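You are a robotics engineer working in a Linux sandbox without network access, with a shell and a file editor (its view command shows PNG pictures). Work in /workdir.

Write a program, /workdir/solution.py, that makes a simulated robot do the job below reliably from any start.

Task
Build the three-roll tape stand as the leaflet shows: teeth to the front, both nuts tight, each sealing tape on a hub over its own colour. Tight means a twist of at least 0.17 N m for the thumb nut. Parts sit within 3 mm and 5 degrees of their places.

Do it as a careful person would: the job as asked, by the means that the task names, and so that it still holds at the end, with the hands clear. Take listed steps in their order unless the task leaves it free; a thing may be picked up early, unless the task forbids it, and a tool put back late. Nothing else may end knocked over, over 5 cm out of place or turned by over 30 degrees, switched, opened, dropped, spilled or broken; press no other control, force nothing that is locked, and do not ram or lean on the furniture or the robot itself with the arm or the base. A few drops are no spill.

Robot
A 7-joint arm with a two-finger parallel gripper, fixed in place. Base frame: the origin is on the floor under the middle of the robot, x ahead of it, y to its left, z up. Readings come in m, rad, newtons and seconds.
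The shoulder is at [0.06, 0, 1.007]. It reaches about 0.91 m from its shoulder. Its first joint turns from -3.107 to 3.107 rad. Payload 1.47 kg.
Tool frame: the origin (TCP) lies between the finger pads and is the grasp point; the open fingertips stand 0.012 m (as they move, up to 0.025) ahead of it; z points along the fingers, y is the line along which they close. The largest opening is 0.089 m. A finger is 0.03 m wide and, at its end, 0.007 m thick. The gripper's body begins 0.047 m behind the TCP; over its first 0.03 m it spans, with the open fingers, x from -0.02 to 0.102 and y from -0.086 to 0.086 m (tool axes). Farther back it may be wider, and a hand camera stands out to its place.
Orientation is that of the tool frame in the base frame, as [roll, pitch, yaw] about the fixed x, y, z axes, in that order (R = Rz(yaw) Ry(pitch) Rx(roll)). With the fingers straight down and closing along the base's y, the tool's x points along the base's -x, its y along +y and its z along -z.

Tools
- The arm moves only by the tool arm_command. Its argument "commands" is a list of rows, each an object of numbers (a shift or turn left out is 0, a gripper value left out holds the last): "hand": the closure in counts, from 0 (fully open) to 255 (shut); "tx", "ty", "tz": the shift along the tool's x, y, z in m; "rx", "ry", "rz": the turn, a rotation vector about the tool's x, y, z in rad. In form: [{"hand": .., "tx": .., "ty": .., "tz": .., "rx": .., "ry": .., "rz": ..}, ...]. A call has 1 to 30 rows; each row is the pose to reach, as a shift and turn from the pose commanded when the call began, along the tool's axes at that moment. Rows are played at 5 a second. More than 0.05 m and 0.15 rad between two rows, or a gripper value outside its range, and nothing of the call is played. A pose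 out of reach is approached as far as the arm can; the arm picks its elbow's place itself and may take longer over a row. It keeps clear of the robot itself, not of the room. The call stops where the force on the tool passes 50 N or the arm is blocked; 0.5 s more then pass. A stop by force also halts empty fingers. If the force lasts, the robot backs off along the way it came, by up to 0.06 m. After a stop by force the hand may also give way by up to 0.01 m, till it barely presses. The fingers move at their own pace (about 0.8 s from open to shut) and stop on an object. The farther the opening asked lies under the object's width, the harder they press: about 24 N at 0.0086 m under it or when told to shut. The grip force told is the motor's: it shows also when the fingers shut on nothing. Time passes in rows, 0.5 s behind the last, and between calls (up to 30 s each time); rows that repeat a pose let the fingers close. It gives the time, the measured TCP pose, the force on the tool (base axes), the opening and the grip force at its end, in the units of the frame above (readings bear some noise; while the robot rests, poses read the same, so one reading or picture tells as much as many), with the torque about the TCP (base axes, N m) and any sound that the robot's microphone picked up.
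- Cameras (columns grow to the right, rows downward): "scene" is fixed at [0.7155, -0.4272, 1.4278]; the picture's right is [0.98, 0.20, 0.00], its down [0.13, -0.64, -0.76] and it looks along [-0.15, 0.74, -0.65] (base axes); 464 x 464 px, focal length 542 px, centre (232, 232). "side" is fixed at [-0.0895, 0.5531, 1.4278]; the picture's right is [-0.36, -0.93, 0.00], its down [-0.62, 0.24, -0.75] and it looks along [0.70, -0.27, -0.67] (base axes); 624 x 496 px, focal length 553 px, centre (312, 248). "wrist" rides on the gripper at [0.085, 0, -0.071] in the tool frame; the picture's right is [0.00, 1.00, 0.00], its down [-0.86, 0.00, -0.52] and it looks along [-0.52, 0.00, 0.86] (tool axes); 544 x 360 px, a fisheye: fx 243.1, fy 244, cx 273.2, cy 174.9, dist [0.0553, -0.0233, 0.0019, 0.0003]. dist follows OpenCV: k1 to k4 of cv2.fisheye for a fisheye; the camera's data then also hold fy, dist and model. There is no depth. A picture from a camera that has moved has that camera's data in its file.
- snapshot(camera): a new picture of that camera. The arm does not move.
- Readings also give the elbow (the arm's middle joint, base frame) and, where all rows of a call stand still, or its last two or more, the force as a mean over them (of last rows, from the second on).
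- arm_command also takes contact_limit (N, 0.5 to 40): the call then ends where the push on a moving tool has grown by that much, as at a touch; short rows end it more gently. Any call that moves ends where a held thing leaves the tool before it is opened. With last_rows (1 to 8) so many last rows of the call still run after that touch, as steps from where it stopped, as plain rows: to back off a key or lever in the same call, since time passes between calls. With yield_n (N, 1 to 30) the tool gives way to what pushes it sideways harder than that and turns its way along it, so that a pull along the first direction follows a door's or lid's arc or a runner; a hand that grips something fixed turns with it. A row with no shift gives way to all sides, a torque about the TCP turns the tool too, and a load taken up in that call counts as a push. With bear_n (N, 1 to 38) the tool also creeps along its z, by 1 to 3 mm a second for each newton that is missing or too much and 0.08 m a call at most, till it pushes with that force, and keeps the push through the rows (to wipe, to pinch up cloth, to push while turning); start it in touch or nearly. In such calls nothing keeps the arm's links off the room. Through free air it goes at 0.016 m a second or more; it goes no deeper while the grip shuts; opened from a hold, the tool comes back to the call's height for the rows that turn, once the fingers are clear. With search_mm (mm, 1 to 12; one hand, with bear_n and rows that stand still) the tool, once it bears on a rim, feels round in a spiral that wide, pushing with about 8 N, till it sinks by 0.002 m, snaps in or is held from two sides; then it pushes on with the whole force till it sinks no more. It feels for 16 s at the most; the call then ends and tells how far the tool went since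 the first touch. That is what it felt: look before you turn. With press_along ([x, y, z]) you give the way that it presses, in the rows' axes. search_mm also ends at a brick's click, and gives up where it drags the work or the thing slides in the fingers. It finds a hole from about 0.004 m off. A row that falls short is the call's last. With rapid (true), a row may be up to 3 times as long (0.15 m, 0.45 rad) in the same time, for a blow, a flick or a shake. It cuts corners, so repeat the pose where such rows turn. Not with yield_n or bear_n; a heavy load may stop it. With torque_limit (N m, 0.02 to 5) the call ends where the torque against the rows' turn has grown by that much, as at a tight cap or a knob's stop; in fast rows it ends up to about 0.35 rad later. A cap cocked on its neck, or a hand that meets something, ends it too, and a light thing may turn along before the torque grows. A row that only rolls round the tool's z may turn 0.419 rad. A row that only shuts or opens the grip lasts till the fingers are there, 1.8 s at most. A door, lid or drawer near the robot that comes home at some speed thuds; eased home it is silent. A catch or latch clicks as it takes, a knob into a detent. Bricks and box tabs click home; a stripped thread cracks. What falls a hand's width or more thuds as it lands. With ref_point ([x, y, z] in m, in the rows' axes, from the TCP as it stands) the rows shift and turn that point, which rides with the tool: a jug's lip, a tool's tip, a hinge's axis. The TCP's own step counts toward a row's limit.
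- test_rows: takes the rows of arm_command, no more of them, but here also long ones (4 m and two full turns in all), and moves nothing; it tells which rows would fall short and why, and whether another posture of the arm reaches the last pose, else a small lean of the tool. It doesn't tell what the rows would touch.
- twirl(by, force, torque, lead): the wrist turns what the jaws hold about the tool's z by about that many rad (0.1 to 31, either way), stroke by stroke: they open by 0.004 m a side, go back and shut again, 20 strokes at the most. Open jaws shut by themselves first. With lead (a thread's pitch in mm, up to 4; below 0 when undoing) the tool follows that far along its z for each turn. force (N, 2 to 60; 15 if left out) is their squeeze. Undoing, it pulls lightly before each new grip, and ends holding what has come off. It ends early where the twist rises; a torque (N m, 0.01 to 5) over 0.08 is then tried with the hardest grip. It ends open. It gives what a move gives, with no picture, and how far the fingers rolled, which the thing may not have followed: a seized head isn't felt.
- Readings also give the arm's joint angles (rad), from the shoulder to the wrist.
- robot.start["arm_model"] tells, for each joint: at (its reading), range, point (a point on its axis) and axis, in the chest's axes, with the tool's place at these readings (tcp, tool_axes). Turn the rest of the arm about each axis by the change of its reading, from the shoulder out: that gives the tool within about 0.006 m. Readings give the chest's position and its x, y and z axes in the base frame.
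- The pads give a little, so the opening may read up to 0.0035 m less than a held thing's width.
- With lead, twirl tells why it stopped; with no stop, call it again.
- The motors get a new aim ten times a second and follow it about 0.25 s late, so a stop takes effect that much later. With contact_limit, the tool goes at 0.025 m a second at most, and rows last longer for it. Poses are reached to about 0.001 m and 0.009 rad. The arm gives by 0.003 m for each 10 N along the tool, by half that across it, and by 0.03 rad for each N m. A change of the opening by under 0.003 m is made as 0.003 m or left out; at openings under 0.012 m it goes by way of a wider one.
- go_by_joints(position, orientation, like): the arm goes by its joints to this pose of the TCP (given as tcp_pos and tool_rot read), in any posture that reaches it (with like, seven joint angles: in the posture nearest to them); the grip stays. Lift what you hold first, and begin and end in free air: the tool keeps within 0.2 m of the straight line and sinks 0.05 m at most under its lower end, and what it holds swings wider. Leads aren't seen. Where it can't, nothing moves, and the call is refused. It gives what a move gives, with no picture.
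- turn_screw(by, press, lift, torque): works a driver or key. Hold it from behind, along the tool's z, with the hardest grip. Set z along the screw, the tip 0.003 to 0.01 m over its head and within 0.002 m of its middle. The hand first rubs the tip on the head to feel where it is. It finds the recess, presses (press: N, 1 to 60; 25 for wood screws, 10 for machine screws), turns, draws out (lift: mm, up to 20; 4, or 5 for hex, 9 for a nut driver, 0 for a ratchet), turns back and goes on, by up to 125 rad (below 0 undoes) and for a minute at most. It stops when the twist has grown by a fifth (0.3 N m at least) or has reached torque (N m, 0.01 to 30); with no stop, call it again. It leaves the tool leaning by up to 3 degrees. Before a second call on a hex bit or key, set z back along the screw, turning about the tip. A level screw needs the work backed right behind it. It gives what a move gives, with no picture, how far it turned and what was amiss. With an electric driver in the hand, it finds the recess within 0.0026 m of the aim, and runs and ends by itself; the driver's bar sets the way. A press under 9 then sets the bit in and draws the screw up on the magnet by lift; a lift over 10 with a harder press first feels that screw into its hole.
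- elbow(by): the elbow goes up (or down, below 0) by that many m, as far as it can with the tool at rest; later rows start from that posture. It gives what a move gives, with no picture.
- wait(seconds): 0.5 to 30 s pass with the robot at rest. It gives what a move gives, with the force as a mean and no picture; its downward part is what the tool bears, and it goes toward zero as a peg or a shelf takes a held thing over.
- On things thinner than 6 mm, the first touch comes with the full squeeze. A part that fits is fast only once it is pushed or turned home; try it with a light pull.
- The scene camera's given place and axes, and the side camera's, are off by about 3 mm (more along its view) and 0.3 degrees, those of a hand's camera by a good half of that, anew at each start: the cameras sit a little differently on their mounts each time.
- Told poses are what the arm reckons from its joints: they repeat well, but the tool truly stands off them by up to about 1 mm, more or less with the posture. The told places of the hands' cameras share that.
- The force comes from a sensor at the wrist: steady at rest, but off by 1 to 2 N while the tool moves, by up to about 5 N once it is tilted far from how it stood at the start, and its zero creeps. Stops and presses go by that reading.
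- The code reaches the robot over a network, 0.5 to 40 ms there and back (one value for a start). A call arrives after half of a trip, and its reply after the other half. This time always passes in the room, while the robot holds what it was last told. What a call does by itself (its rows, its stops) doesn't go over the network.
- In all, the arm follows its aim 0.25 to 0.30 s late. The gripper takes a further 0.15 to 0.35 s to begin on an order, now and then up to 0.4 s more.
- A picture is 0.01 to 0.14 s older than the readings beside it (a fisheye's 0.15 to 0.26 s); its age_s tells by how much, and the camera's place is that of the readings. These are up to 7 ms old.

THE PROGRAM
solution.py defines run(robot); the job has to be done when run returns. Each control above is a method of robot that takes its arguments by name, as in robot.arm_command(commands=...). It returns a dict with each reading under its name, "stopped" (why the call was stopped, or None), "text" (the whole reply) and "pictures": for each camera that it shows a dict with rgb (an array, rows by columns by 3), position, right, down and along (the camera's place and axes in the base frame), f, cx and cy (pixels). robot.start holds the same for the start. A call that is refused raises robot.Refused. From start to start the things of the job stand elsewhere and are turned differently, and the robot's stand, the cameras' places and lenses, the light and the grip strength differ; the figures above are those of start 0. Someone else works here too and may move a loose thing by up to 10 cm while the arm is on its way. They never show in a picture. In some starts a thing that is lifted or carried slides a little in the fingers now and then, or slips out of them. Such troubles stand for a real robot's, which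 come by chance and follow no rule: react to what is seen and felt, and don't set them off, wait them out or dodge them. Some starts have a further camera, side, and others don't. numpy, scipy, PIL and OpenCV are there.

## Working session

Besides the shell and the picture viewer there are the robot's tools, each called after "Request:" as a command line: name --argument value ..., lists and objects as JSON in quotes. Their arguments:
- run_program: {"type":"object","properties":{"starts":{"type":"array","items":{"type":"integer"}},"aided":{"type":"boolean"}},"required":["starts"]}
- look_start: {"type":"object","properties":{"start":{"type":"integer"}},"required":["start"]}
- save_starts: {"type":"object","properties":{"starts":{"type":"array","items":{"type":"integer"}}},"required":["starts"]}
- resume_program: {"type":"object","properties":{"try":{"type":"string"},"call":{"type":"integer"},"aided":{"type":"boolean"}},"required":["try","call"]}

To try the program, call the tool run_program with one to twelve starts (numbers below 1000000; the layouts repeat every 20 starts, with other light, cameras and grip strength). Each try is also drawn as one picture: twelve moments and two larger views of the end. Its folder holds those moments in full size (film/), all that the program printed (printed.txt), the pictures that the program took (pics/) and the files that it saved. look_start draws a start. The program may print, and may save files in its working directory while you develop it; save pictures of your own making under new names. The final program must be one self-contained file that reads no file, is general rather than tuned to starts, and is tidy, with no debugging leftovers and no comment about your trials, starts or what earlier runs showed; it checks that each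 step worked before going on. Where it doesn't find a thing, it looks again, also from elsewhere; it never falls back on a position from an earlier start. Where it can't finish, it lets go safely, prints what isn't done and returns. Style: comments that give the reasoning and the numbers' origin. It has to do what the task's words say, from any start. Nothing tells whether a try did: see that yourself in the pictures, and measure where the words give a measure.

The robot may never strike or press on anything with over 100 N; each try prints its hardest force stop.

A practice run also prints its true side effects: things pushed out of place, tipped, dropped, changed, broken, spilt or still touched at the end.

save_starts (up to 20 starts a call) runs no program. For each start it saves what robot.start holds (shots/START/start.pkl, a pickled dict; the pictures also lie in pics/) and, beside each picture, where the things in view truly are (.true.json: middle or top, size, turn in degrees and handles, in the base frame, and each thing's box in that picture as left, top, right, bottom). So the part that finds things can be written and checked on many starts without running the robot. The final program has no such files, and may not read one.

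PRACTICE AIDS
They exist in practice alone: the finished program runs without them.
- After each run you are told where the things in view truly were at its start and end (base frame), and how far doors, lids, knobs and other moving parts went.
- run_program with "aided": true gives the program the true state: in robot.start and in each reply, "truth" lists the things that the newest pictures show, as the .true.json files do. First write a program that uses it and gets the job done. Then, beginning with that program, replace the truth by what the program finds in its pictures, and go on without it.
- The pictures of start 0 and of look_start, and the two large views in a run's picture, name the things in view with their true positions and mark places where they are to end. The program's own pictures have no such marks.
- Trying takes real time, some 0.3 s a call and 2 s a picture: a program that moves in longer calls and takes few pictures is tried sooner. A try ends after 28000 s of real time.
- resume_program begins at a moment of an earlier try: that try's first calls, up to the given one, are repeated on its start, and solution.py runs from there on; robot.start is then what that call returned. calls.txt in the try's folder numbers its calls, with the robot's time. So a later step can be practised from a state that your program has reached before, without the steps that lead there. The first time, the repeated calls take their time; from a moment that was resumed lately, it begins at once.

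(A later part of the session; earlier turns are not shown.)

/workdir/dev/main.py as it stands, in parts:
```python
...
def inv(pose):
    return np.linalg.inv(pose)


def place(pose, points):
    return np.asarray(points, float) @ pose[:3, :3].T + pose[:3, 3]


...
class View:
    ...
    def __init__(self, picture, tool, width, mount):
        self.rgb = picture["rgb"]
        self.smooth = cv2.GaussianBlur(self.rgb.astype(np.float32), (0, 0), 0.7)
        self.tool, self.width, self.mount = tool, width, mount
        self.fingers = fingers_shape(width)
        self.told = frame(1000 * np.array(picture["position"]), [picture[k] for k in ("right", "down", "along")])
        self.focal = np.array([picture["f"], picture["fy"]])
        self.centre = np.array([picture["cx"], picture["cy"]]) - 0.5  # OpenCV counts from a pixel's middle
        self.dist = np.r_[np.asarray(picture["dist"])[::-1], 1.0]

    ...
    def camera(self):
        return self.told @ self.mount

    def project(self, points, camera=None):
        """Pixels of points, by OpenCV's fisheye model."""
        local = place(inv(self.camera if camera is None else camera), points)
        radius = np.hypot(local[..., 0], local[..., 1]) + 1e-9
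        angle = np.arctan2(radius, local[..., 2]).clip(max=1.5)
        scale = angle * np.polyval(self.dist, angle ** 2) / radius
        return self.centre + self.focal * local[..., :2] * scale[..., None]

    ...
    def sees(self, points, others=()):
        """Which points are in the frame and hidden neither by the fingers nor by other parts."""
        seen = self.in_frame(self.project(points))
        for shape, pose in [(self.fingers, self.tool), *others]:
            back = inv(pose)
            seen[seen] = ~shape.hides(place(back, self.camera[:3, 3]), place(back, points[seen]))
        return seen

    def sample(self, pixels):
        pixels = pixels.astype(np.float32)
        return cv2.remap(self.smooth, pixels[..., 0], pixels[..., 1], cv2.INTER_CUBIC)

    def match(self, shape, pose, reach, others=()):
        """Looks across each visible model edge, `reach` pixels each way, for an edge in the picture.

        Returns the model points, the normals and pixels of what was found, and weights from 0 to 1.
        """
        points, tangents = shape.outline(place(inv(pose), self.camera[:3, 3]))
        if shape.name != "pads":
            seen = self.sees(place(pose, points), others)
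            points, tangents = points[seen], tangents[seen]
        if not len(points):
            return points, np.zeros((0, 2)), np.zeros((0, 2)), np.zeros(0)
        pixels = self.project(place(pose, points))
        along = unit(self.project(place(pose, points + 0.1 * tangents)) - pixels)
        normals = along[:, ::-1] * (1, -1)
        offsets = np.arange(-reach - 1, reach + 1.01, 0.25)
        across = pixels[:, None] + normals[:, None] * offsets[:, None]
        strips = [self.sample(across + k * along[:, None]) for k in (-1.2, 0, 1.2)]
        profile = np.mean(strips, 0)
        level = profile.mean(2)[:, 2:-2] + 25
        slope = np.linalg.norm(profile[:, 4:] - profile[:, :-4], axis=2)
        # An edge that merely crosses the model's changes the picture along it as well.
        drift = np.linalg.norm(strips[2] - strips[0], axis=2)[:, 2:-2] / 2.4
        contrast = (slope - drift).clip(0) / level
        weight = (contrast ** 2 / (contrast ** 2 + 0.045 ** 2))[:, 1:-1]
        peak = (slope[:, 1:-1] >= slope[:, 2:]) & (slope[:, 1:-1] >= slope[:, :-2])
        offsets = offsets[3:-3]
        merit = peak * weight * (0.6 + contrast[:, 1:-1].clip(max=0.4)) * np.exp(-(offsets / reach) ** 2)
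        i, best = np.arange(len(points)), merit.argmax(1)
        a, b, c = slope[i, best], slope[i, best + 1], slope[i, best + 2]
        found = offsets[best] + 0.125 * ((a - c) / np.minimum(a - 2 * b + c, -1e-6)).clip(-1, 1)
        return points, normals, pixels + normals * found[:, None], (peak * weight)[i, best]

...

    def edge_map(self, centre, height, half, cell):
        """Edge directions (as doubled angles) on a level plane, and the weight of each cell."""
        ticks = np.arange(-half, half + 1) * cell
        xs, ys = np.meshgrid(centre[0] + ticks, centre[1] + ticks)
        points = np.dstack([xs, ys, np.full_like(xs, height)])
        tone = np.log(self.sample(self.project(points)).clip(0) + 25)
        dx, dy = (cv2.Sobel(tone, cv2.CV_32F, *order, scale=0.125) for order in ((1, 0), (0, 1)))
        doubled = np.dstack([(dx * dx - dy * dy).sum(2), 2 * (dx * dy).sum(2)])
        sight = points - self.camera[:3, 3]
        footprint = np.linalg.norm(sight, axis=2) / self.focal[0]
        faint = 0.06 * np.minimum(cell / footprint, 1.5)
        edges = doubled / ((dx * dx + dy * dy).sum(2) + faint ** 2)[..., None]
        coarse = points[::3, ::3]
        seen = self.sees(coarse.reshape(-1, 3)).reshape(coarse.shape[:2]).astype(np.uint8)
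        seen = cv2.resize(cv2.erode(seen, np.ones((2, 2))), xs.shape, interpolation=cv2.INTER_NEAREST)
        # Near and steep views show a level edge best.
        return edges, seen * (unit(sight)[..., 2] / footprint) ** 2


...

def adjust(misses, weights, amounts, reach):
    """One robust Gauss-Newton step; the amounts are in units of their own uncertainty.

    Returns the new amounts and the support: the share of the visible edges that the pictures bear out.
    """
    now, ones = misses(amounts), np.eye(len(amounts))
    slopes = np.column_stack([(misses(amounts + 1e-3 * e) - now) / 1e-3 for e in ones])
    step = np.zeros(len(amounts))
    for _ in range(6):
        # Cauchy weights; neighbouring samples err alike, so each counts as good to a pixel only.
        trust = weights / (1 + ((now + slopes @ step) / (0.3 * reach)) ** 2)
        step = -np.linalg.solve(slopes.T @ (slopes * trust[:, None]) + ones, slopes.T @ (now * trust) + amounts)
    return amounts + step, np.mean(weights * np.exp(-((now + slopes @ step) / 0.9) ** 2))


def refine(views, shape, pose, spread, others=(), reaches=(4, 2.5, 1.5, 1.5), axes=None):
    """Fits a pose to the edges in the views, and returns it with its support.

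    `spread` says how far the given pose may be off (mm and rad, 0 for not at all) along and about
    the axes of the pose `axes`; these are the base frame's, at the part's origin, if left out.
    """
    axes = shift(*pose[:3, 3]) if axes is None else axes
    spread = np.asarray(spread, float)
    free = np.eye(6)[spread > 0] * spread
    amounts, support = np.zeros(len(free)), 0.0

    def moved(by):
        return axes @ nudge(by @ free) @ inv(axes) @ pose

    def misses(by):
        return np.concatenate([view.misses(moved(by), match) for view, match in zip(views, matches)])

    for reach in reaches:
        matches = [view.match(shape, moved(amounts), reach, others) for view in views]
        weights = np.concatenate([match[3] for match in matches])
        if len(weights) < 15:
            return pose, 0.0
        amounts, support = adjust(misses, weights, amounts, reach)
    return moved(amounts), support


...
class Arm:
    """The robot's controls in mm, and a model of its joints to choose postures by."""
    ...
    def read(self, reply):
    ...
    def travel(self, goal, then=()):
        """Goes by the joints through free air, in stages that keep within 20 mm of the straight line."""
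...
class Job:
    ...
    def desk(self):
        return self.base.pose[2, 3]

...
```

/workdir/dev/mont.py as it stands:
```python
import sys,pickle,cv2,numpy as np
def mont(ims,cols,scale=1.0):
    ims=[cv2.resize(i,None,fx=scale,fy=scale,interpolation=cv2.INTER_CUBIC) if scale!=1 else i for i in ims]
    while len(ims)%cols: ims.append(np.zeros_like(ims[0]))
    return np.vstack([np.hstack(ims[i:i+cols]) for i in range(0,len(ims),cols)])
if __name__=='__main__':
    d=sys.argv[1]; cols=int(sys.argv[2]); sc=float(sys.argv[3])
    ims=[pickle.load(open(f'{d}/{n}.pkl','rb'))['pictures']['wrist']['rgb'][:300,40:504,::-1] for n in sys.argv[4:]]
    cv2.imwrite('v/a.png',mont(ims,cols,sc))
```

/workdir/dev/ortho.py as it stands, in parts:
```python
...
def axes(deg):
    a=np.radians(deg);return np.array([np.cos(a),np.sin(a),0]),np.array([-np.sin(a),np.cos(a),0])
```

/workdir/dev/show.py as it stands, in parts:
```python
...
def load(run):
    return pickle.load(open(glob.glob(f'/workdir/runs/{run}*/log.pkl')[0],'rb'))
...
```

View /workdir/v/a.png

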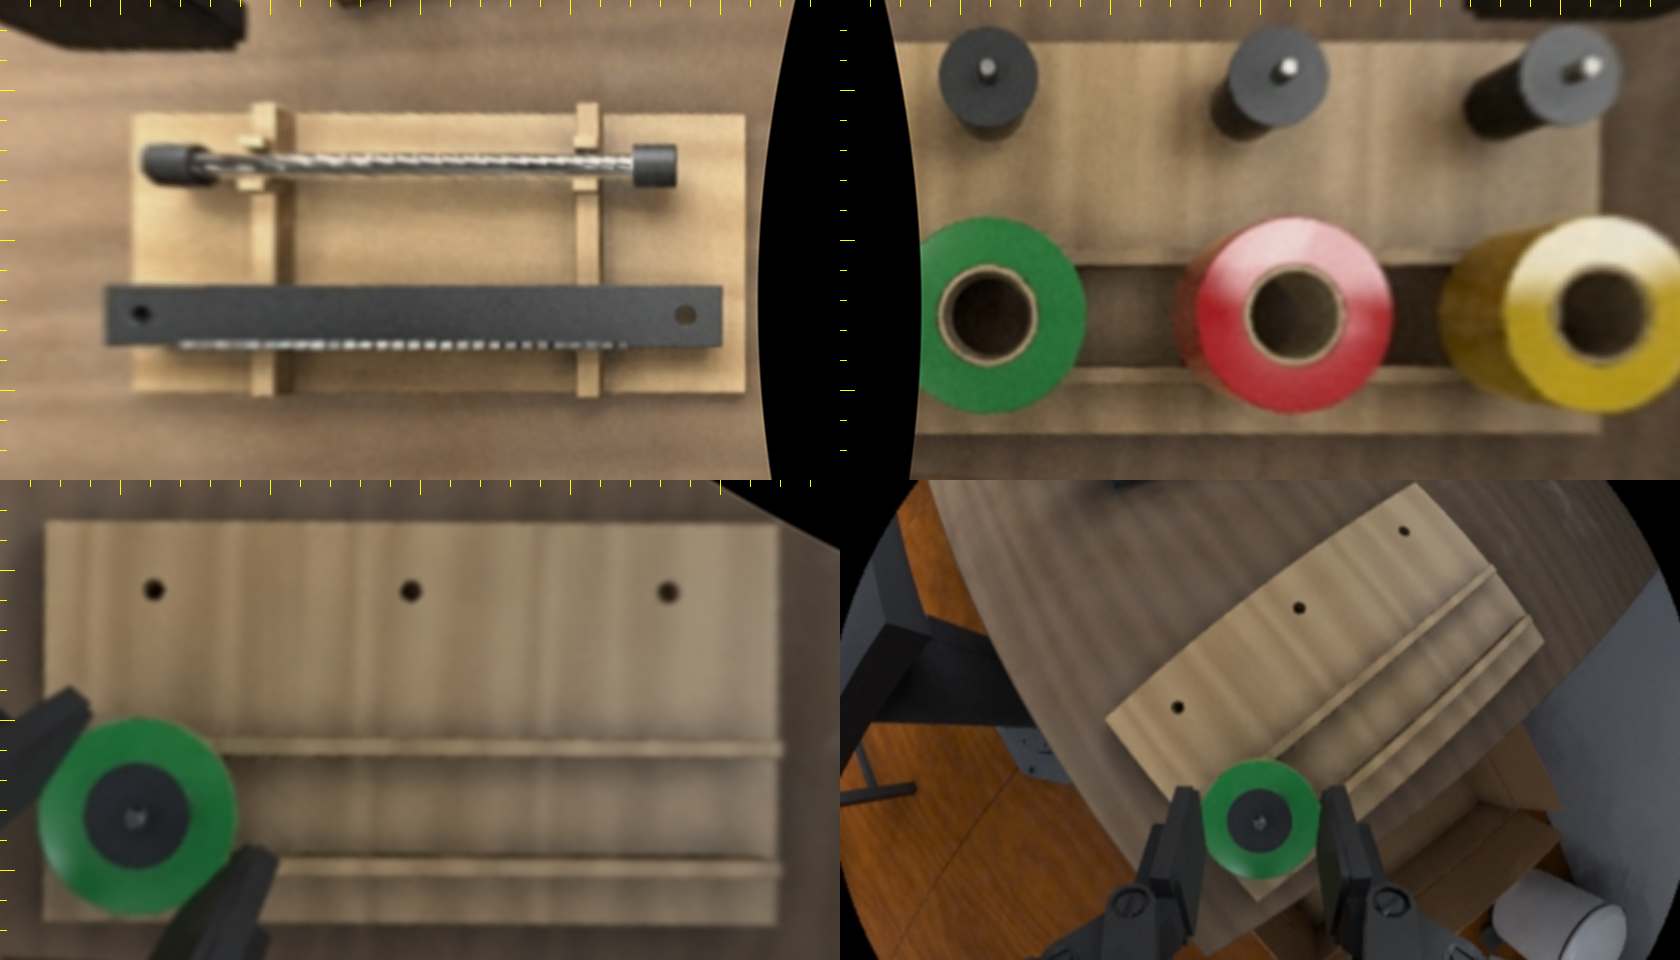

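```bash
cd /workdir/dev && grep -n -A22 "choose thumb" ../runs/015_start3/log.txt ../runs/015_start3/printed.txt 2>/dev/null | cut -d- -f3- | cut -c1-260 | head -56; python3 - <<'E'
from show import *
d=pickle.load(open('/workdir/shots/3/start.pkl','rb'))
class R: start=d
d.setdefault('stopped',None)
a=Arm(R)
print(place(inv(a.modelled),a.pivots),a.axes@a.modelled[:3,:3],a.pivots,a.limits)
print(np.linalg.norm(np.diff(a.pivots,axis=0),axis=1))
L=load('015_start3')
for n,k,d,nv in L['calls']:
    if n=='twirl': print(k,{a:b for a,b in d.items() if a in('stopped','t','tcp_pos','wrist_torque','ft_force','fingers rolled','strokes','width')})
    if 'search_mm' in k: print('search',{a:b for a,b in d.items() if a in('stopped','t','tcp_pos','ft_force','the tool went since the first touch')})
E
```

```text
../runs/015_start3/log.txt:135:choose thumb nut 1.88 8.0 0.0
NEWKEY 201 snapshot taken 
track thumb nut [-0.6  0.6 -0.3  0.   0.   0. ] 0.65
NEWKEY 204 snapshot taken 
track thumb nut [ 0.1 -0.  -0.   0.   0.   0. ] 0.63
pick left 0.7 [-0.6 -0.1 -0.1]
closed 23.0 [-0.5 -0.2  0.2] [ 0.03 -0.07  0.01]
NEWKEY 210 snapshot taken 
held thumb nut [-0.1  0.5  0.2 -1.3  1.5  0. ] 0.48 23.0
NEWKEY 214 snapshot taken 
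track base [-0.2  0.1 -0.4  0.   0.  -2.2] 0.73
held thumb nut [ 0.3  0.3  0.6  1.5 -0.6 -0. ] 0.45 23.0
  off [ 0.4 -0.4  0.4  0.2  0.9 -3.1]
NEWKEY 217 snapshot taken 
track base [-0.1  0.  -0.1  0.   0.   0.1] 0.77
held thumb nut [ 0.4 -0.2  0.   1.6 -1.4 -0.1] 0.48 23.0
  off [ 0.   0.8  0.4  1.8 -0.4 -3.2]
  left -0.3 [-0.4 -0.1  0.1] [ 0.01 -0.11  0.02]
  twirl None 18.5 [-1.1  0.1 -2.1 -0.  -0.   2.8] 34.6
  twirl None 15.708 [-1.6 -0.3 -0.2  0.  -0.   2.8] 34.6
  twirl the twist at the wrist rose to the torque asked for 3.857 [-2.1 -0.2  0.   0.   0.  -0.4] 34.6
  twist [0.28 0.1 ] 22.3 [-1.   0.1 -0.3]
  twist [0.23 0.11] 22.3 [-1.  -0.1 -0.2]

../runs/015_start3/log.txt:162:choose thumb nut 1.72 8.6 0.0
NEWKEY 241 snapshot taken 
track thumb nut [ 0.6  0.6 -0.6  0.   0.  -0. ] 0.62
NEWKEY 244 snapshot taken 
track thumb nut [ 0.   0.1 -0.2  0.   0.  -0. ] 0.62
pick left 0.6 [-0.7  0.2 -0.3]
closed 23.0 [-0.6  0.4 -0.1] [-0.06 -0.1   0.01]
NEWKEY 250 snapshot taken 
held thumb nut [ 1.  -0.1  0.3 -0.8  1.7 -0. ] 0.39 23.0
NEWKEY 255 snapshot taken 
track base [ 0.6 -0.4  0.4  0.   0.   0.8] 0.75
held thumb nut [ 0.4  0.1  0.2 -0.  -0.1  0. ] 0.45 22.700000000000003
  off [ 0.4  0.3 -0.4 -3.4 -7.9  0.9]
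NEWKEY 258 snapshot taken 
track base [-0.3  0.1  0.1  0.   0.  -0.7] 0.78
held thumb nut [-0.  -0.2 -0.1  0.1 -0.4 -0. ] 0.48 22.700000000000003
  off [  0.7   0.3  -0.1  -2.2 -10.1   1.5]
  left -1.1 [-0.7  0.1 -0.4] [-0.03 -0.14  0.03]
  twirl None 19.199 [-1.4  0.8 -1.1 -0.   0.  -2.8] 34.6
  twirl None 15.708 [-1.6  1.   1.4  0.   0.  -2.8] 34.6
  twirl the twist at the wrist rose to the torque asked for 2.566 [-0.7  1.1  2.1  0.  -0.   2.7] 34.6
  twist [0.23 0.08] 22.3 [ 0.2 -0.7 -0.2]
  twist [0.26 0.12] 22.3 [-0.7  0.7 -0.2]
[[ 395.44   86.25    5.34]
 [ 395.44   86.25    5.34]
 [ 365.33  300.09 -192.72]
 [ 321.1   277.77 -210.11]
 [  51.05   56.31 -246.78]
 [  51.05   56.31 -246.78]
 [  -0.02    0.02 -149.8 ]] [[-0.   -0.   -1.  ]
 [-0.99 -0.14  0.  ]
 [-0.1   0.73 -0.68]
 [-0.53  0.54  0.66]
 [-0.67 -0.74  0.06]
 [-0.74  0.67 -0.  ]
 [-0.    0.    1.  ]] [[  60.     -0.12 1007.  ]
 [  60.     -0.12 1007.  ]
 [  89.99  214.06 1204.7 ]
 [ 134.18  191.75 1222.2 ]
 [ 403.99  -29.86 1259.7 ]
 [ 403.99  -29.86 1259.7 ]
 [ 455.17  -86.38 1162.9 ]] [[-3.05  3.05]
 [-2.02  2.06]
 [-3.05  3.05]
 [-0.05  3.16]
 [-3.05  3.05]
 [-1.66  3.11]
 [-3.05  3.05]]
[  0.   293.02  52.51 351.16   0.   123.22]
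search {'stopped': 'stopped in row 3: it sank and bears again, or is held from two sides; the commanded pose is now the measured one', 't': 147.7, 'tcp_pos': [0.567, -0.1739, 0.7974], 'ft_force': [-0.3, -0.6, 0.2], 'the tool went since the first touch': [-0.0002, -0.0002, -0.0097]}
search {'stopped': None, 't': 236.8, 'tcp_pos': [0.4904, -0.2071, 0.8151], 'ft_force': [-1.5, 0.0, 5.7], 'the tool went since the first touch': [-0.0021, 0.0004, -0.0008]}
{'by': 31, 'torque': 0.2, 'lead': 0.8} {'stopped': None, 't': 331.4, 'tcp_pos': [0.4061, -0.1837, 0.832], 'ft_force': [-0.6, 0.1, -0.2], 'wrist_torque': [-0.01, -0.1, 0.01], 'width': 0.0346, 'fingers rolled': 18.5, 'strokes': 7}
{'by': 31, 'torque': 0.2, 'lead': 0.8} {'stopped': None, 't': 391.3, 'tcp_pos': [0.4058, -0.1832, 0.8301], 'ft_force': [-0.7, 0.2, -0.4], 'wrist_torque': [-0.03, -0.11, 0.01], 'width': 0.0346, 'fingers rolled': 15.708, 'strokes': 6}
{'by': 31, 'torque': 0.2, 'lead': 0.8} {'stopped': 'the twist at the wrist rose to the torque asked for', 't': 426.2, 'tcp_pos': [0.4052, -0.1832, 0.8299], 'ft_force': [-0.9, 0.3, -0.4], 'wrist_torque': [-0.04, -0.13, 0.01], 'width': 0.0346, 'fingers rolled': 3.857, 'strokes': 4}
{'by': 31, 'torque': 0.2, 'lead': 0.8} {'stopped': None, 't': 532.1, 'tcp_pos': [0.5743, -0.2315, 0.8313], 'ft_force': [-0.7, 0.2, -0.6], 'wrist_torque': [-0.03, -0.1, 0.01], 'width': 0.0346, 'fingers rolled': 19.199, 'strokes': 7}
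{'by': 31, 'torque': 0.2, 'lead': 0.8} {'stopped': None, 't': 591.7, 'tcp_pos': [0.5741, -0.2317, 0.8288], 'ft_force': [-0.5, 0.2, -0.5], 'wrist_torque': [-0.03, -0.07, 0.01], 'width': 0.0346, 'fingers rolled': 15.708, 'strokes': 6}
{'by': 31, 'torque': 0.2, 'lead': 0.8} {'stopped': 'the twist at the wrist rose to the torque asked for', 't': 616.7, 'tcp_pos': [0.5749, -0.232, 0.8281], 'ft_force': [-0.7, 0.2, -0.4], 'wrist_torque': [-0.04, -0.1, 0.01], 'width': 0.0346, 'fingers rolled': 2.566, 'strokes': 3}
```

```bash
cd /workdir && grep -H "twist\|twirl" runs/0{08,09,10,11,12,13,14}*/{log,printed}.txt runs/015_start{8,13}/{log,printed}.txt 2>/dev/null | sed 's/runs\///; s/\/[a-z]*.txt//' | cut -c1-170 | head -90; ls runs/015_start3; tail -30 runs/015_start3/printed.txt | cut -c1-300
```

```text
010_start6:  twirl t: 258.6 | tcp_pos: [0.4207, 0.296, 0.8402] | tool_rot: [3.138, 0.002, 1.035] | ft_force: [0.3, 0.4, -0.1] | mean force: [0.26, 0.41, -0.12] | wrist_to
010_start6:  twirl t: 361.4 | tcp_pos: [0.5556, 0.1808, 0.8383] | tool_rot: [-3.141, 0.014, 0.152] | ft_force: [0.0, 0.0, 0.7] | mean force: [0.14, 0.09, 0.67] | wrist_to
013_start6:438.5 831.3000000000001 36.4 [0.2 0.2 0.2] [-0.04  0.02  0.01] -0.086 {'stopped': 'the twist at the wrist rose to the torque asked for', 'grasp_force': 0.0, 'f
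014_start6:the twist at the wrist rose to the torque asked for 3.246 [-41.0, -131.0]
015_start13:  twirl None 18.85 [-0.9  0.4 -1.6 -0.   0.  -3.1] 34.5
015_start13:  twirl None 15.708 [-1.4 -0.1  1.2 -0.  -0.  -3.1] 34.5
015_start13:  twirl the twist at the wrist rose to the torque asked for 3.002 [-1.8  0.3  1.2  0.   0.   2.8] 34.5
015_start13:  twist [0.21 0.07] 22.0 [-0.1 -0.6  0.3]
015_start13:  twist [0.19 0.05] 22.5 [ 0.2 -0.2 -0.1]
015_start13:  twist [0.31 0.19] 22.5 [-0.7  0.   0.6]
015_start13:  twist [0.28 0.12] 22.5 [ 0.  -0.1  0. ]
015_start13:  twist [0.36 0.24] 22.5 [0.1 0.2 0. ]
015_start13:  twirl the jaws are shut, and hold nothing 0.0 [-0.2  0.3 -3.7 -0.  -0.   0. ] 0.0
015_start13:  twist [0. 0.] 0.0 [ 0.1 -0.2  0.1]
015_start13:  twist [ 0.   -0.01] 0.0 [-0.1 -0.2  0.1]
015_start13:  twist [ 0.   -0.01] 0.0 [ 0.1 -0.1  0. ]
015_start13:  twist [-0.02 -0.01] 0.0 [ 0.  -0.2  0.1]
015_start13:  twist [ 0.   -0.01] 0.0 [ 0.  -0.2  0. ]
015_start13:  twist [-0.01 -0.01] 0.0 [0.  0.  0.3]
015_start13:  twist [-0.01 -0.01] 0.0 [ 0.2 -0.2  0.3]
015_start13:  twist [-0.01 -0.01] 0.0 [-0.1  0.1  0.1]
015_start13:  twist [-0.02 -0.01] 0.0 [-0.2 -0.2  0.3]
015_start13:  twist [-0.01 -0.01] 0.0 [-0.1  0.   0.1]
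calls.txt
film
film.png
log.pkl
log.txt
pics
printed.txt
solution.py
```

```bash
cd /workdir && cat runs/014_start6/solution.py | head -60; cat runs/014_start6/printed.txt | cut -c1-200 | head -50; cat runs/013_start6/printed.txt | cut -c1-120 | head -50
```

```text
import sys
sys.path.insert(0,'/workdir/dev')
import rec,main
from main import *
np.set_printoptions(precision=3,suppress=True,linewidth=200)
def run(robot):
    rec.install(robot)
    def tr(): r=robot.snapshot(camera='wrist');return [(t['yaw']) for t in r['truth'] if 'nut' in t['name'] and t['centre'][2]>.78 or 'base' in t['name']]
    try:
        a=Arm(robot)
        r=a.read(robot.twirl(by=6.28,torque=.09,lead=.8));print(r['stopped'],r['fingers rolled'],tr())
        a.look();print('zero',a.torque)
        a.jaws(0)
        for lim in (.08,.12,.16,.2,.2,.25,.25,.3,.3,.35,.4,.45,.5,.6):
            h=heading(a.pose)
            r=a.play([a.aim@turn(Z,.015*k) for k in range(1,31)],torque_limit=lim);t=a.torque[2]
            a.look();print(lim,'turned %.1f'%((h-heading(a.pose))/DEG),t,a.torque[2],tr(),r['stopped'],r.get('sound'),r['grasp_force'],[k for k in r if 'sound' in k or 'heard' in k])
            a.jaws(30);a.move(a.aim@turn(Z,heading(a.pose)-h));a.jaws(0)
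        a.jaws(36)
    finally: rec.save()
the twist at the wrist rose to the torque asked for 3.246 [-41.0, -131.0]
zero [-0.03  0.07  0.01]
0.08 turned 0.6 -0.07 -0.03 [-41.0, -132.0] stopped in row 3: the torque grew by the amount asked; the commanded pose is now the measured one None 28.0 []
0.12 turned 4.7 -0.07 -0.03 [-41.0, -136.0] stopped in row 7: the torque grew by the amount asked; the commanded pose is now the measured one None 27.5 []
0.16 turned 4.8 -0.07 -0.03 [-41.0, -141.0] stopped in row 7: the torque grew by the amount asked; the commanded pose is now the measured one None 28.0 []
0.2 turned 3.7 -0.02 -0.02 [-41.0, -145.0] stopped in row 5: the torque grew by the amount asked; the commanded pose is now the measured one None 28.1 []
0.2 turned 1.3 -0.02 -0.01 [-41.0, -146.0] stopped in row 3: the torque grew by the amount asked; the commanded pose is now the measured one None 28.4 []
0.25 turned 7.4 -0.02 0.03 [-41.0, -154.0] stopped in row 10: the torque grew by the amount asked; the commanded pose is now the measured one None 27.8 []
0.25 turned 2.9 0.05 0.14 [-41.0, -157.0] stopped in row 5: the torque grew by the amount asked; the commanded pose is now the measured one None 28.0 []
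0.3 turned 3.4 0.01 0.0 [-41.0, -158.0] stopped in row 6: the torque grew by the amount asked; the commanded pose is now the measured one None 27.8 []
0.3 turned 3.8 0.01 0.05 [-41.0, -159.0] stopped in row 6: the torque grew by the amount asked; the commanded pose is now the measured one None 27.6 []
0.35 turned 6.4 -0.05 0.07 [-41.0, -161.0] stopped in row 11: the torque grew by the amount asked; the commanded pose is now the measured one None 28.3 []
0.4 turned 10.4 0.1 0.05 [-40.0, -164.0] stopped in row 14: the torque grew by the amount asked; the commanded pose is now the measured one None 28.1 []
0.45 turned 25.6 0.26 0.21 [-40.0, -170.0] None None 27.9 []
0.5 turned 25.3 0.25 0.25 [-40.0, -172.0] None None 27.5 []
0.6 turned 25.6 0.22 0.15 [-41.0, -174.0] None None 27.9 []
[419.4 294.5 831. ] 36.0
[([0.519, 0.275, 0.769], -41.0, [0.73, 0.809]), ([0.419, 0.295, 0.803], 54.0, [0.796, 0.81])]
438.5 831.3000000000001 36.4 [0.2 0.2 0.2] [-0.04  0.02  0.01] -0.086 {'stopped': 'the twist at the wrist rose to the to
[([0.519, 0.275, 0.769], -41.0, [0.73, 0.809]), ([0.419, 0.295, 0.803], -153.0, [0.796, 0.81])]
[-0.08 -0.02  0.03]
0 [0.03 0.12 0.07] 49.10248304271155
1 [-0.08  0.01  0.1 ] 48.70141258611998
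2 [0.   0.03 0.03] 47.78468011391065
3 [-0.05  0.07  0.08] 47.38360965731908
4 [0.01 0.02 0.07] 46.466877185109766
5 [0.02 0.05 0.1 ] 46.00851094900511
6 [-0.03  0.06  0.12] 45.091778476795795
7 [-0.01  0.13  0.17] 44.63341224069112
8 [-0.03  0.01  0.08] 43.7739755479949
9 [0.05 0.13 0.13] 43.315609311890235
[([0.519, 0.275, 0.769], -41.0, [0.73, 0.809]), ([0.419, 0.295, 0.803], -157.0, [0.796, 0.81])]
[([0.519, 0.275, 0.769], -41.0, [0.73, 0.809]), ([0.419, 0.295, 0.803], -157.0, [0.796, 0.81])]
```

```bash
cd /workdir && mkdir -p old && cp -r src old/src1 && cp solution.py old/wrapper1.py && cp dev/main.py old/main1.py
cat > src/a_head.py <<'E'
"""Builds the three-roll tape stand: plates, guide rod, tear bar, nuts, rolls on hubs.

The program keeps a model of where every part is and always does the leaflet's first missing
step. A part that was moved, slipped or did not go home is searched for and taken up again
from wherever it lies. Parts are found with the wrist camera by matching edge models, since
sunlight can bleach their colours.

Lengths are in mm throughout; only class Arm speaks metres. A pose is a 4 x 4 matrix, in the
robot's base frame unless it is said to be in a part's.
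"""
import copy
import functools
import itertools
from collections import namedtuple

import cv2
import numpy as np
from scipy.spatial import ConvexHull
from scipy.spatial.transform import Rotation

X, Y, Z = np.eye(3)
DEG = np.pi / 180
SAME = np.eye(4)


class Trouble(Exception):
    """A step did not work out."""


# ---------------------------------------------------------------- poses

def shift(x=0.0, y=0.0, z=0.0):
    pose = np.eye(4)
    pose[:3, 3] = x, y, z
    return pose


def turn(axis, angle):
    pose = np.eye(4)
    pose[:3, :3] = cv2.Rodrigues(np.asarray(axis, float) * angle)[0]
    return pose


def yaws(step, span=360):
    return [turn(Z, angle * DEG) for angle in np.arange(0, span, step)]


def frame(origin, axes):
    pose = shift(*origin)
    pose[:3, :3] = Rotation.from_matrix(np.transpose(axes)).as_matrix()
    return pose


def nudge(step):
    """The pose for a shift and a rotation vector, six numbers in all."""
    return shift(*step[:3]) @ turn(step[3:], 1.0)


def gap(a, b):
    """Shift and rotation vector from pose a to pose b, along a's axes."""
    rel = inv(a) @ b
    return np.r_[rel[:3, 3], Rotation.from_matrix(rel[:3, :3]).as_rotvec()]


def inv(pose):
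    return np.linalg.inv(pose)


def place(pose, points):
    return np.asarray(points, float) @ pose[:3, :3].T + pose[:3, 3]


def spot(pose):
    """The pose's place, with the base frame's axes."""
    return shift(*pose[:3, 3])


def heading(pose):
    return np.arctan2(pose[1, 0], pose[0, 0])


def apart(a, b):
    """Level distance between two poses."""
    return np.linalg.norm(a[:2, 3] - b[:2, 3])


def unit(v):
    return v / (np.linalg.norm(v, axis=-1, keepdims=True) + 1e-12)


DOWN = turn(X, np.pi)  # fingers straight down, the camera's side toward +x
ABOUT = turn(Z, np.pi)
TIPPED, ROLLED = turn(Y, np.pi / 2), turn(X, np.pi / 2)
E
cat > src/b_shapes.py <<'E'


# ---------------------------------------------------------------- models of the parts

class Shape:
    """A part as sampled edges, to match in pictures, and convex solids, which hide and collide."""

    def __init__(self, name, step=4.0, round_=False, flips=(), lookalikes=(), lies=(SAME,)):
        self.name, self.step = name, step
        self.round = round_            # alike all round its z axis
        self.flips = [SAME, *flips]    # further turns that leave it as it is
        self.lookalikes = [SAME, *lookalikes]  # turns that change only its details
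        self.lies = lies               # the ways it can lie on a level top, the usual one first
        self.points, self.tangents, self.corners = np.zeros((3, 0, 3))
        self.barrels, self.solids = [], []

    def line(self, a, b):
        a, b = np.array(a, float), np.array(b, float)
        n = max(1, round(np.linalg.norm(b - a) / self.step))
        self.points = np.vstack([self.points, a + np.outer((np.arange(n) + 0.5) / n, b - a)])
        self.tangents = np.vstack([self.tangents, np.tile(unit(b - a), (n, 1))])

    def path(self, corners):
        for a, b in zip(corners, corners[1:]):
            self.line(a, b)

    def rectangle(self, x, y, z, wide, deep):
        self.path([(x + i * wide / 2, y + j * deep / 2, z)
                   for i, j in ((1, 1), (1, -1), (-1, -1), (-1, 1), (1, 1))])

    @staticmethod
    def spokes(axis, n):
        u = unit(np.cross(axis, np.eye(3)[abs(axis).argmin()]))
        angles = np.arange(n) * 2 * np.pi / n
        return np.outer(np.cos(angles), u) + np.outer(np.sin(angles), np.cross(axis, u))

    def ring(self, centre, radius):
        spokes = self.spokes(Z, max(10, round(2 * np.pi * radius / self.step)))
        self.points = np.vstack([self.points, centre + radius * spokes])
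        self.tangents = np.vstack([self.tangents, np.cross(Z, spokes)])

    def solid(self, corners):
        self.corners = np.vstack([self.corners, corners])
        self.solids.append(np.unique(ConvexHull(corners).equations.round(6), axis=0))

    def block(self, xs, ys, zs):
        self.solid(list(itertools.product(xs, ys, zs)))

    def board(self, x, y, top, wide, deep):
        """A block that stands on the desk, with its upper edges."""
        self.rectangle(x, y, top, wide, deep)
        self.block((x - wide / 2, x + wide / 2), (y - deep / 2, y + deep / 2), (0, top))

    def barrel(self, a, b, radius, outlined=True):
        a, b = np.array(a, float), np.array(b, float)
        rim = radius * self.spokes(unit(b - a), 16)
        self.solid(np.vstack([a + rim, b + rim]))
        if outlined:
            self.barrels.append((a, b, radius, max(1, round(np.linalg.norm(b - a) / self.step))))

    def add(self, other, pose=SAME):
        self.points = np.vstack([self.points, place(pose, other.points)])
        self.tangents = np.vstack([self.tangents, other.tangents @ pose[:3, :3].T])
        self.corners = np.vstack([self.corners, place(pose, other.corners)])
        self.solids += [planes @ inv(pose) for planes in other.solids]
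        self.barrels += [(place(pose, a), place(pose, b), *rest) for a, b, *rest in other.barrels]
        return self

    @functools.cached_property
    def radius(self):
        return np.linalg.norm(self.corners, axis=1).max()

    @functools.cached_property
    def symmetries(self):
        return [spin @ flip for flip in self.flips for spin in (yaws(15) if self.round else [SAME])]

    def span(self, pose):
        """The heights of its lowest and highest points."""
        heights = place(pose, self.corners)[:, 2]
        return heights.min(), heights.max()

    def offset(self, a, b):
        """The shift from pose a to pose b, and the angle between them as far as it makes a difference."""
        turns = [(inv(a) @ b @ flip)[:3, :3] for flip in self.flips]
        cosine = max(turned[2, 2] if self.round else (turned.trace() - 1) / 2 for turned in turns)
        return b[:3, 3] - a[:3, 3], np.arccos(np.clip(cosine, -1, 1))

    def hides(self, eye, points):
        """Which points a solid hides from the eye. Solids shrink by 0.3 mm to spare their own edges."""
        hidden = np.zeros(len(points), bool)
        for planes in self.solids:
            room = -(planes[:, :3] @ eye + planes[:, 3] + 0.3)
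            rate = (points - eye) @ planes[:, :3].T
            cross = room / np.where(rate == 0, 1e-9, rate)
            enter = np.where(rate < 0, cross, 0).max(1).clip(0)
            hidden |= enter < np.where(rate >= 0, cross, 1).min(1).clip(max=1)
        return hidden

    def clearance(self, points):
        """About how far the nearest of the points stays outside the solids."""
        return min((points @ planes[:, :3].T + planes[:, 3]).max(1).min() for planes in self.solids)

    def outline(self, eye):
        """Points and tangents of the edges and barrel contours that the eye sees."""
        points, tangents = [self.points], [self.tangents]
        for a, b, radius, n in self.barrels:
            along = unit(b - a)
            out = eye - a - along * ((eye - a) @ along)
            lean = radius / max(np.linalg.norm(out), radius)
            for side in (-1, 1) if lean < 1 else ():
                rim = lean * unit(out) + side * np.sqrt(1 - lean ** 2) * np.cross(along, unit(out))
                points.append(a + radius * rim + np.outer((np.arange(n) + 0.5) / n, b - a))
                tangents.append(np.tile(along, (n, 1)))
        points, tangents = np.vstack(points), np.vstack(tangents)
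        seen = ~self.hides(eye, points)
        return points[seen], tangents[seen]


def separation(shape, pose, other, other_pose):
    """About how far two things are apart; below zero where they overlap."""
    rel = inv(pose) @ other_pose
    coarse = np.linalg.norm(rel[:3, 3]) - shape.radius - other.radius
    if coarse > 40:
        return coarse
    return min(shape.clearance(place(rel, np.vstack([other.points, other.corners]))),
               other.clearance(place(inv(rel), np.vstack([shape.points, shape.corners]))))


# Sizes were measured on the kit. The base's axes: x to the right, y to the back, z up from the desk.
DESK = 730.0  # a first guess for the search; the look at the base measures it
BASE_TOP, SLOT_FLOOR, POST_TOP, STUD_TOP = 24.0, 14.0, 58.0, 79.0
SLOTS = (-63.0, -21.0, 21.0, 63.0)
BAYS = (-42.0, 0.0, 42.0)
STUD_X, STUD_Y = 88.0, -50.0
ROD_Y, ROD_Z = -22.0, SLOT_FLOOR + 38.0      # the rod's axis in the plates' front notches
AXLE_Y, AXLE_Z = 24.0, SLOT_FLOOR + 45.5     # a hub's axis in their rear notches


def base_shape():
    s = Shape("base", 5.0, lookalikes=[ABOUT])
    s.board(0, 0, BASE_TOP, 208, 144)
    for x in SLOTS:
        s.rectangle(x, 0, BASE_TOP, 13, 121.3)
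    s.step = 3.0
    for x in BAYS:
        s.rectangle(x, AXLE_Y, BASE_TOP, 24, 30)  # the colour patches
    for x in (-STUD_X, STUD_X):
        s.barrel((x, STUD_Y, BASE_TOP), (x, STUD_Y, POST_TOP), 8)
        s.ring((x, STUD_Y, POST_TOP), 8)
        s.barrel((x, STUD_Y, POST_TOP), (x, STUD_Y, STUD_TOP), 3, outlined=False)
    return s


def plate_shape():
    """Origin in the middle of the lower edge, axes as the base's once the plate stands in it."""
    s = Shape("cheek plate", 3.0, lookalikes=[ABOUT], lies=[SAME, TIPPED, inv(TIPPED), ROLLED, inv(ROLLED), DOWN])
    front = [(-60, 44), (-29, 44), (-26.4, 40), (-26.4, 34)]
    middle = [(-17.6, 34), (-17.6, 41), (0, 56), (18, 56), (20.5, 52), (20.5, 42.5)]
    rear = [(27.5, 42.5), (27.5, 52), (30, 56), (48, 56), (60, 40)]
    profile = [(-60, 0)] + front + middle + rear + [(60, 0)]
    for x in (-6, 6):
        s.path([(x, y, z) for y, z in profile + profile[:1]])
    for y, z in profile:
        s.line((-6, y, z), (6, y, z))
    for piece in (front, middle, rear, [(-60, 34), (60, 34)], [(20, 42.5), (28, 42.5)]):
        s.solid([(x, y, h) for x in (-6, 6) for y, z in piece for h in (0, z)])
    return s


def rod_shape():
    """Origin in the middle, z along it. The chromed shaft mirrors the room, so the caps count most."""
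    s = Shape("guide rod", 2.0, round_=True, flips=[DOWN], lies=[TIPPED])
    for side in (-1, 1):
        s.barrel(side * 71 * Z, side * 85 * Z, 7)
        s.ring(side * 71 * Z, 7)
        s.ring(side * 85 * Z, 7)
    s.step = 6.0
    for z in range(-71, 70, 24):  # in pieces, so that collision tests meet corners all along it
        s.barrel(z * Z, min(z + 24, 71) * Z, 4)
    return s


def bar_shape():
    """Origin in the middle of the underside, x along it, the toothed blade along the -y edge."""
    s = Shape("tear bar", 4.0, lookalikes=[ABOUT],
              lies=[SAME, ROLLED, inv(ROLLED), turn(X, -163 * DEG), TIPPED, inv(TIPPED)])
    s.line((-100, 10, 8), (100, 10, 8))
    s.line((-73, -9.5, 14), (73, -9.5, 14))
    s.rectangle(0, 0, 0, 200, 20)
    s.step = 2.0
    for side in (-1, 1):
        s.path([(side * 75, -10, 8), (side * 100, -10, 8), (side * 100, 10, 8)])
        for z in (0.4, 7.9):
            s.ring((side * STUD_X, 0, z), 3.2)
    s.block((-100, 100), (-10, 10), (0.2, 8))
    s.block((-73, 73), (-10, -9), (0.2, 14))
    return s


def nut_shape():
    """Origin in the middle."""
    s = Shape("thumb nut", 2.0, round_=True, flips=[DOWN], lies=[SAME, TIPPED])
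    s.barrel(-7 * Z, 7 * Z, 11.8)
    for side in (-1, 1):
        s.ring(side * 7 * Z, 11.8)
        s.ring(side * 7 * Z, 3)
    return s


def hub_shape():
    """Origin in the middle of the barrel, z toward the flange. Loose, it lies on two of its rims."""
    s = Shape("roll hub", 2.0, round_=True, lies=[turn(Y, tilt * DEG) for tilt in (0, 82, 42, 153, 180)])
    s.ring(13.5 * Z, 15.5)
    s.barrel(12 * Z, 13.5 * Z, 15.5, outlined=False)
    s.barrel(-12 * Z, 12 * Z, 12)
    s.ring(-12 * Z, 12)
    s.barrel(-20 * Z, 20 * Z, 3, outlined=False)
    return s


def tape_shape(name="sealing tape", cored=True):
    """Origin in the middle."""
    s = Shape(name, 3.0, round_=True, flips=cored * [DOWN], lies=[SAME, TIPPED])
    s.barrel(-12 * Z, 12 * Z, 29)
    for side in (-1, 1):
        s.ring(side * 12 * Z, 29)
        if cored or side < 0:
            s.ring(side * 12 * Z, 12.8)
    return s


def rack_shape():
    s = Shape("plate rack")
    s.board(0, 0, 14, 144, 140)
    for x in (-54, -18, 18, 54):
        s.rectangle(x, 0, 14, 14, 122)
    return s


def cradle_shape():
    s = Shape("rest of rod and bar")
    s.board(0, 0, 4, 220, 100)
    for x in (-54, 54):
        s.board(x, 0, 16, 7, 100)
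        s.block((x - 3.5, x + 3.5), (18, 38), (16, 21))
    return s


def holder_shape():
    s = Shape("roll holder")
    s.board(0, 0, 14, 140, 256)
    for x in (8.5, 48.5):
        s.board(x, 0, 25, 6, 246)
    for y in (-90, 0, 90):
        s.ring((-46, y, 14), 3.7)
    return s


BASE, PLATE, ROD, BAR = base_shape(), plate_shape(), rod_shape(), bar_shape()
NUT, HUB, TAPE = nut_shape(), hub_shape(), tape_shape()
ROLL = tape_shape("tape on its hub", cored=False).add(HUB)
RACK, CRADLE, HOLDER = rack_shape(), cradle_shape(), holder_shape()
RAIL_PLACES = [shift(28.5, y, 37) for y in (-90, 0, 90)]

# The kit's holders, and where each has room for which part.
STATIONS = (
    (RACK, [(PLATE, shift(x, 0, 6)) for x in (-54, -18, 18, 54)]),
    (CRADLE, [(ROD, shift(0, 28, 20) @ TIPPED), (BAR, shift(0, -22, 16))]),
    (HOLDER, [(TAPE, pose) for pose in RAIL_PLACES] + [(HUB, shift(-46, y, 26)) for y in (-90, 0, 90)]),
)


# ---------------------------------------------------------------- models of the hand

def tip_reach(width):
    """How far the fingertips stand ahead of the TCP: they swing on links 55 mm long (12 to 25 mm)."""
    return np.sqrt(55 ** 2 - (width / 2 - 9) ** 2) - 29.4


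def pads_shape(width):
    """The edges of the two finger pads that face the wrist camera, in the tool frame."""
    s = Shape("pads", 1.5)
    tip, half = tip_reach(width) - 2.2, 14.6
    for side in (-1, 1):
        inner = side * (width / 2 + 0.1)
        s.line((-half, inner, tip - 32), (-half, inner, tip - 3))
        s.line((-half + 3, inner, tip), (half - 3, inner, tip))
    return s


@functools.lru_cache(maxsize=None)
def fingers_shape(width, opening, margin=0.0):
    """What pads, brackets and links sweep between two openings, and a margin round the pads."""
    s = Shape("fingers")
    tip, inner, outer = tip_reach(width), width / 2, opening / 2
    for side in (-1, 1):
        s.block((-15 - margin, 15 + margin), (side * (inner - margin / 2), side * (outer + 7 + margin)),
                (tip - 42, tip + margin / 3))
        s.block((-12, 12), (side * inner, side * (outer + 15)), (tip - 50, tip - 13))
        links = ((inner, tip - 38), (outer + 19, tip - 38), (outer + 45, tip - 62), (0, -70), (70, -70))
        s.solid([(x, side * y, z) for x in (-18, 18) for y, z in links])
    return s


def body_shape():
    """The gripper's body with its camera, and the wrist behind them."""
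    s = Shape("body", 6.0)
    s.block((-20, 102), (-45, 45), (-77, -47))
    s.rectangle(41, 0, -47, 122, 90)
    s.barrel(-77 * Z, -250 * Z, 42, outlined=False)
    return s


BODY = body_shape()


@functools.lru_cache(maxsize=None)
def hand_shape(width, opening):
    return Shape("hand").add(fingers_shape(width, opening)).add(BODY)
E
python3 - <<'E'
import re
p='/workdir/src/c_vision.py'
s=open(p).read()
s=s.replace('''        self.fingers = fingers_shape(width)
''','''        self.fingers = fingers_shape(round(width), round(width), 1.5)
        self.heeded = np.ones(self.rgb.shape[:2], np.float32)
''')
s=s.replace('''    def sample(self, pixels):
        pixels = pixels.astype(np.float32)
        return cv2.remap(self.smooth, pixels[..., 0], pixels[..., 1], cv2.INTER_CUBIC)
''','''    def outline(self, shape, pose, others=()):
        """Points and tangents, in the shape's own frame, of its edges that show here."""
        points, tangents = shape.outline(place(inv(pose), self.camera[:3, 3]))
        if shape.name == "pads":
            return points, tangents
        seen = self.sees(place(pose, points), others)
        return points[seen], tangents[seen]

    def without(self, others):
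        """This view, but heedless of the edges that the other things account for."""
        view = copy.copy(self)
        view.heeded = self.heeded.copy()
        for shape, pose in others:
            points, tangents = self.outline(shape, pose, [other for other in others if other[1] is not pose])
            ends = self.project(place(pose, np.stack([points - 2.5 * tangents, points + 2.5 * tangents], 1)))
            cv2.polylines(view.heeded, list(ends.round().astype(np.int32)), False, 0, 2)
        return view

    def sample(self, pixels, picture=None):
        pixels = pixels.astype(np.float32)
        return cv2.remap(self.smooth if picture is None else picture, pixels[..., 0], pixels[..., 1], cv2.INTER_CUBIC)
''')
s=s.replace('''        points, tangents = shape.outline(place(inv(pose), self.camera[:3, 3]))
        if shape.name != "pads":
            seen = self.sees(place(pose, points), others)
            points, tangents = points[seen], tangents[seen]
        if not len(points):''','''        points, tangents = self.outline(shape, pose, others)
        if not len(points):''')
s=s.replace('''        contrast = (slope - drift).clip(0) / level
''','''        contrast = (slope - drift).clip(0) / level * self.sample(across, self.heeded)[:, 2:-2].clip(0, 1)
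''')
a=s.index('    def edge_map');b=s.index('def adjust')
s=s[:a]+'''    def edge_map(self, centre, half, cell):
        """Edge directions (complex, by doubled angles) on a level square, and the weight of each cell."""
        ticks = np.arange(-half, half + 1) * cell
        xs, ys = np.meshgrid(ticks, ticks)
        points = centre + np.dstack([xs, ys, 0 * xs])
        pixels = self.project(points)
        tone = np.log(self.sample(pixels).clip(0) + 25)
        dx, dy = (cv2.Sobel(tone, cv2.CV_32F, *order, scale=0.125) for order in ((1, 0), (0, 1)))
        sight = points - self.camera[:3, 3]
        footprint = np.linalg.norm(sight, axis=2) / self.focal[0]
        faint = 0.06 * np.minimum(cell / footprint, 1.5)
        edges = -((dx + 1j * dy) ** 2).sum(2) / ((dx * dx + dy * dy).sum(2) + faint ** 2)
        coarse = points[::3, ::3]
        seen = self.sees(coarse.reshape(-1, 3)).reshape(coarse.shape[:2]).astype(np.uint8)
        seen = cv2.resize(cv2.erode(seen, np.ones((2, 2))), xs.shape, interpolation=cv2.INTER_NEAREST)
        # Near and steep views show a level edge best.
        return edges * self.sample(pixels, self.heeded), seen * (unit(sight)[..., 2] / footprint) ** 2

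    def tint(self, points):
        """The summed colour, less its grey, at those of the points that show. Glare adds nothing to it."""
        points = points[self.sees(points)]
        if not len(points):
            return np.zeros(3)
        colours = self.sample(self.project(points)[None])[0]
        return (colours - colours.mean(1, keepdims=True)).sum(0)


def search(views, shape, attitudes, centre, radius, rise, count, cell=2.5):
    """The likeliest poses of a shape in one of the attitudes, with its foot up to `rise` above `centre`.

    The views' edges are pooled in level layers, two cells apart. For each attitude, the roughly
    level edges that show from above are then summed over all places at once.
    """
    size = int(shape.radius / cell) + 2
    half, storeys = int(radius / cell) + size, int(rise / (2 * cell)) + 1
    side = 2 * half + 1
    templates = []
    for attitude in attitudes:
        rest = shift(z=-shape.span(attitude)[0]) @ attitude
        points, tangents = shape.outline(place(inv(rest), 1e5 * Z))
        points, tangents = place(rest, points), tangents @ rest[:3, :3].T
        x, y, z = np.round(points / (cell, cell, 2 * cell)).astype(int).T
        bins = np.round(np.arctan2(tangents[:, 1], tangents[:, 0]) * 8 / np.pi).astype(int) % 8
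        entries = np.column_stack([bins, (z * side + y + size) * side + x + size])
        templates.append((rest, np.unique(entries[abs(tangents[:, 2]) < 0.7], axis=0)))
    used = {layer for _, entries in templates for layer in entries[:, 1] // side ** 2}
    responses = np.zeros((8, max(used) + storeys + 1, side, side), np.int16)
    for layer in {layer + storey for layer in used for storey in range(storeys)}:
        maps = [view.edge_map(centre + 2 * cell * layer * Z, half, cell) for view in views]
        edges = sum(edges * weight for edges, weight in maps) / (sum(weight for _, weight in maps) + 1e-9)
        for k in range(8):
            responses[k, layer] = 30 * cv2.GaussianBlur((edges * np.exp(-0.25j * np.pi * k)).real, (0, 0), 0.6)
    responses = responses.reshape(8, -1)
    found = []
    for rest, entries in templates:
        score = np.zeros(storeys * side * side, np.int16)
        for k, offset in entries.tolist():
            score += responses[k, offset:offset + len(score)]
        score = score.reshape(storeys, side, side)[:, :-2 * size, :-2 * size]
        best = score.max(0)
        peaks = np.argwhere(best == cv2.dilate(best, np.ones((7, 7))))
        for y, x in peaks[np.argsort(-best[tuple(peaks.T)])[:count // len(templates) + 2]]:
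            step = cell * np.array([x + size - half, y + size - half, 2 * score[:, y, x].argmax()])
            found.append((best[y, x] / np.sqrt(len(entries)), shift(*centre + step) @ rest))
    poses = []
    for _, pose in sorted(found, key=lambda entry: -entry[0]):
        offsets = (shape.offset(pose, other) for other in poses)
        if not any(np.linalg.norm(step) < 10 and angle < 20 * DEG for step, angle in offsets):
            poses.append(pose)
        if len(poses) == count:
            break
    return poses


'''+s[b:]
s=s.replace("axes = shift(*pose[:3, 3]) if axes is None else axes","axes = spot(pose) if axes is None else axes")
open(p,'w').write(s)
E
cat > solution.py <<'E'
import sys
sys.path.insert(0,'/workdir/old');sys.path.insert(0,'/workdir/dev')
import pickle
import main1 as M
from main1 import *
def run(robot):
    arm=Arm(robot);out=[]
    for az in (-35,10,55):
        arm.travel(shift(*arm.shoulder[:2],1080)@turn(Z,az*DEG)@shift(430)@turn(Z,np.pi)@DOWN@turn(Y,9*DEG))
        arm.rest();d=robot.snapshot(camera='wrist')
        out.append(dict(picture=d['pictures']['wrist'],tool=arm.pose,width=arm.width,mount=np.eye(4)))
    pickle.dump({'views':out},open('log.pkl','wb'))
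E
cat src/[a-d]_*.py > dev/main.py; cd dev; python3 -c "import main"
```

```text
(no output)
```

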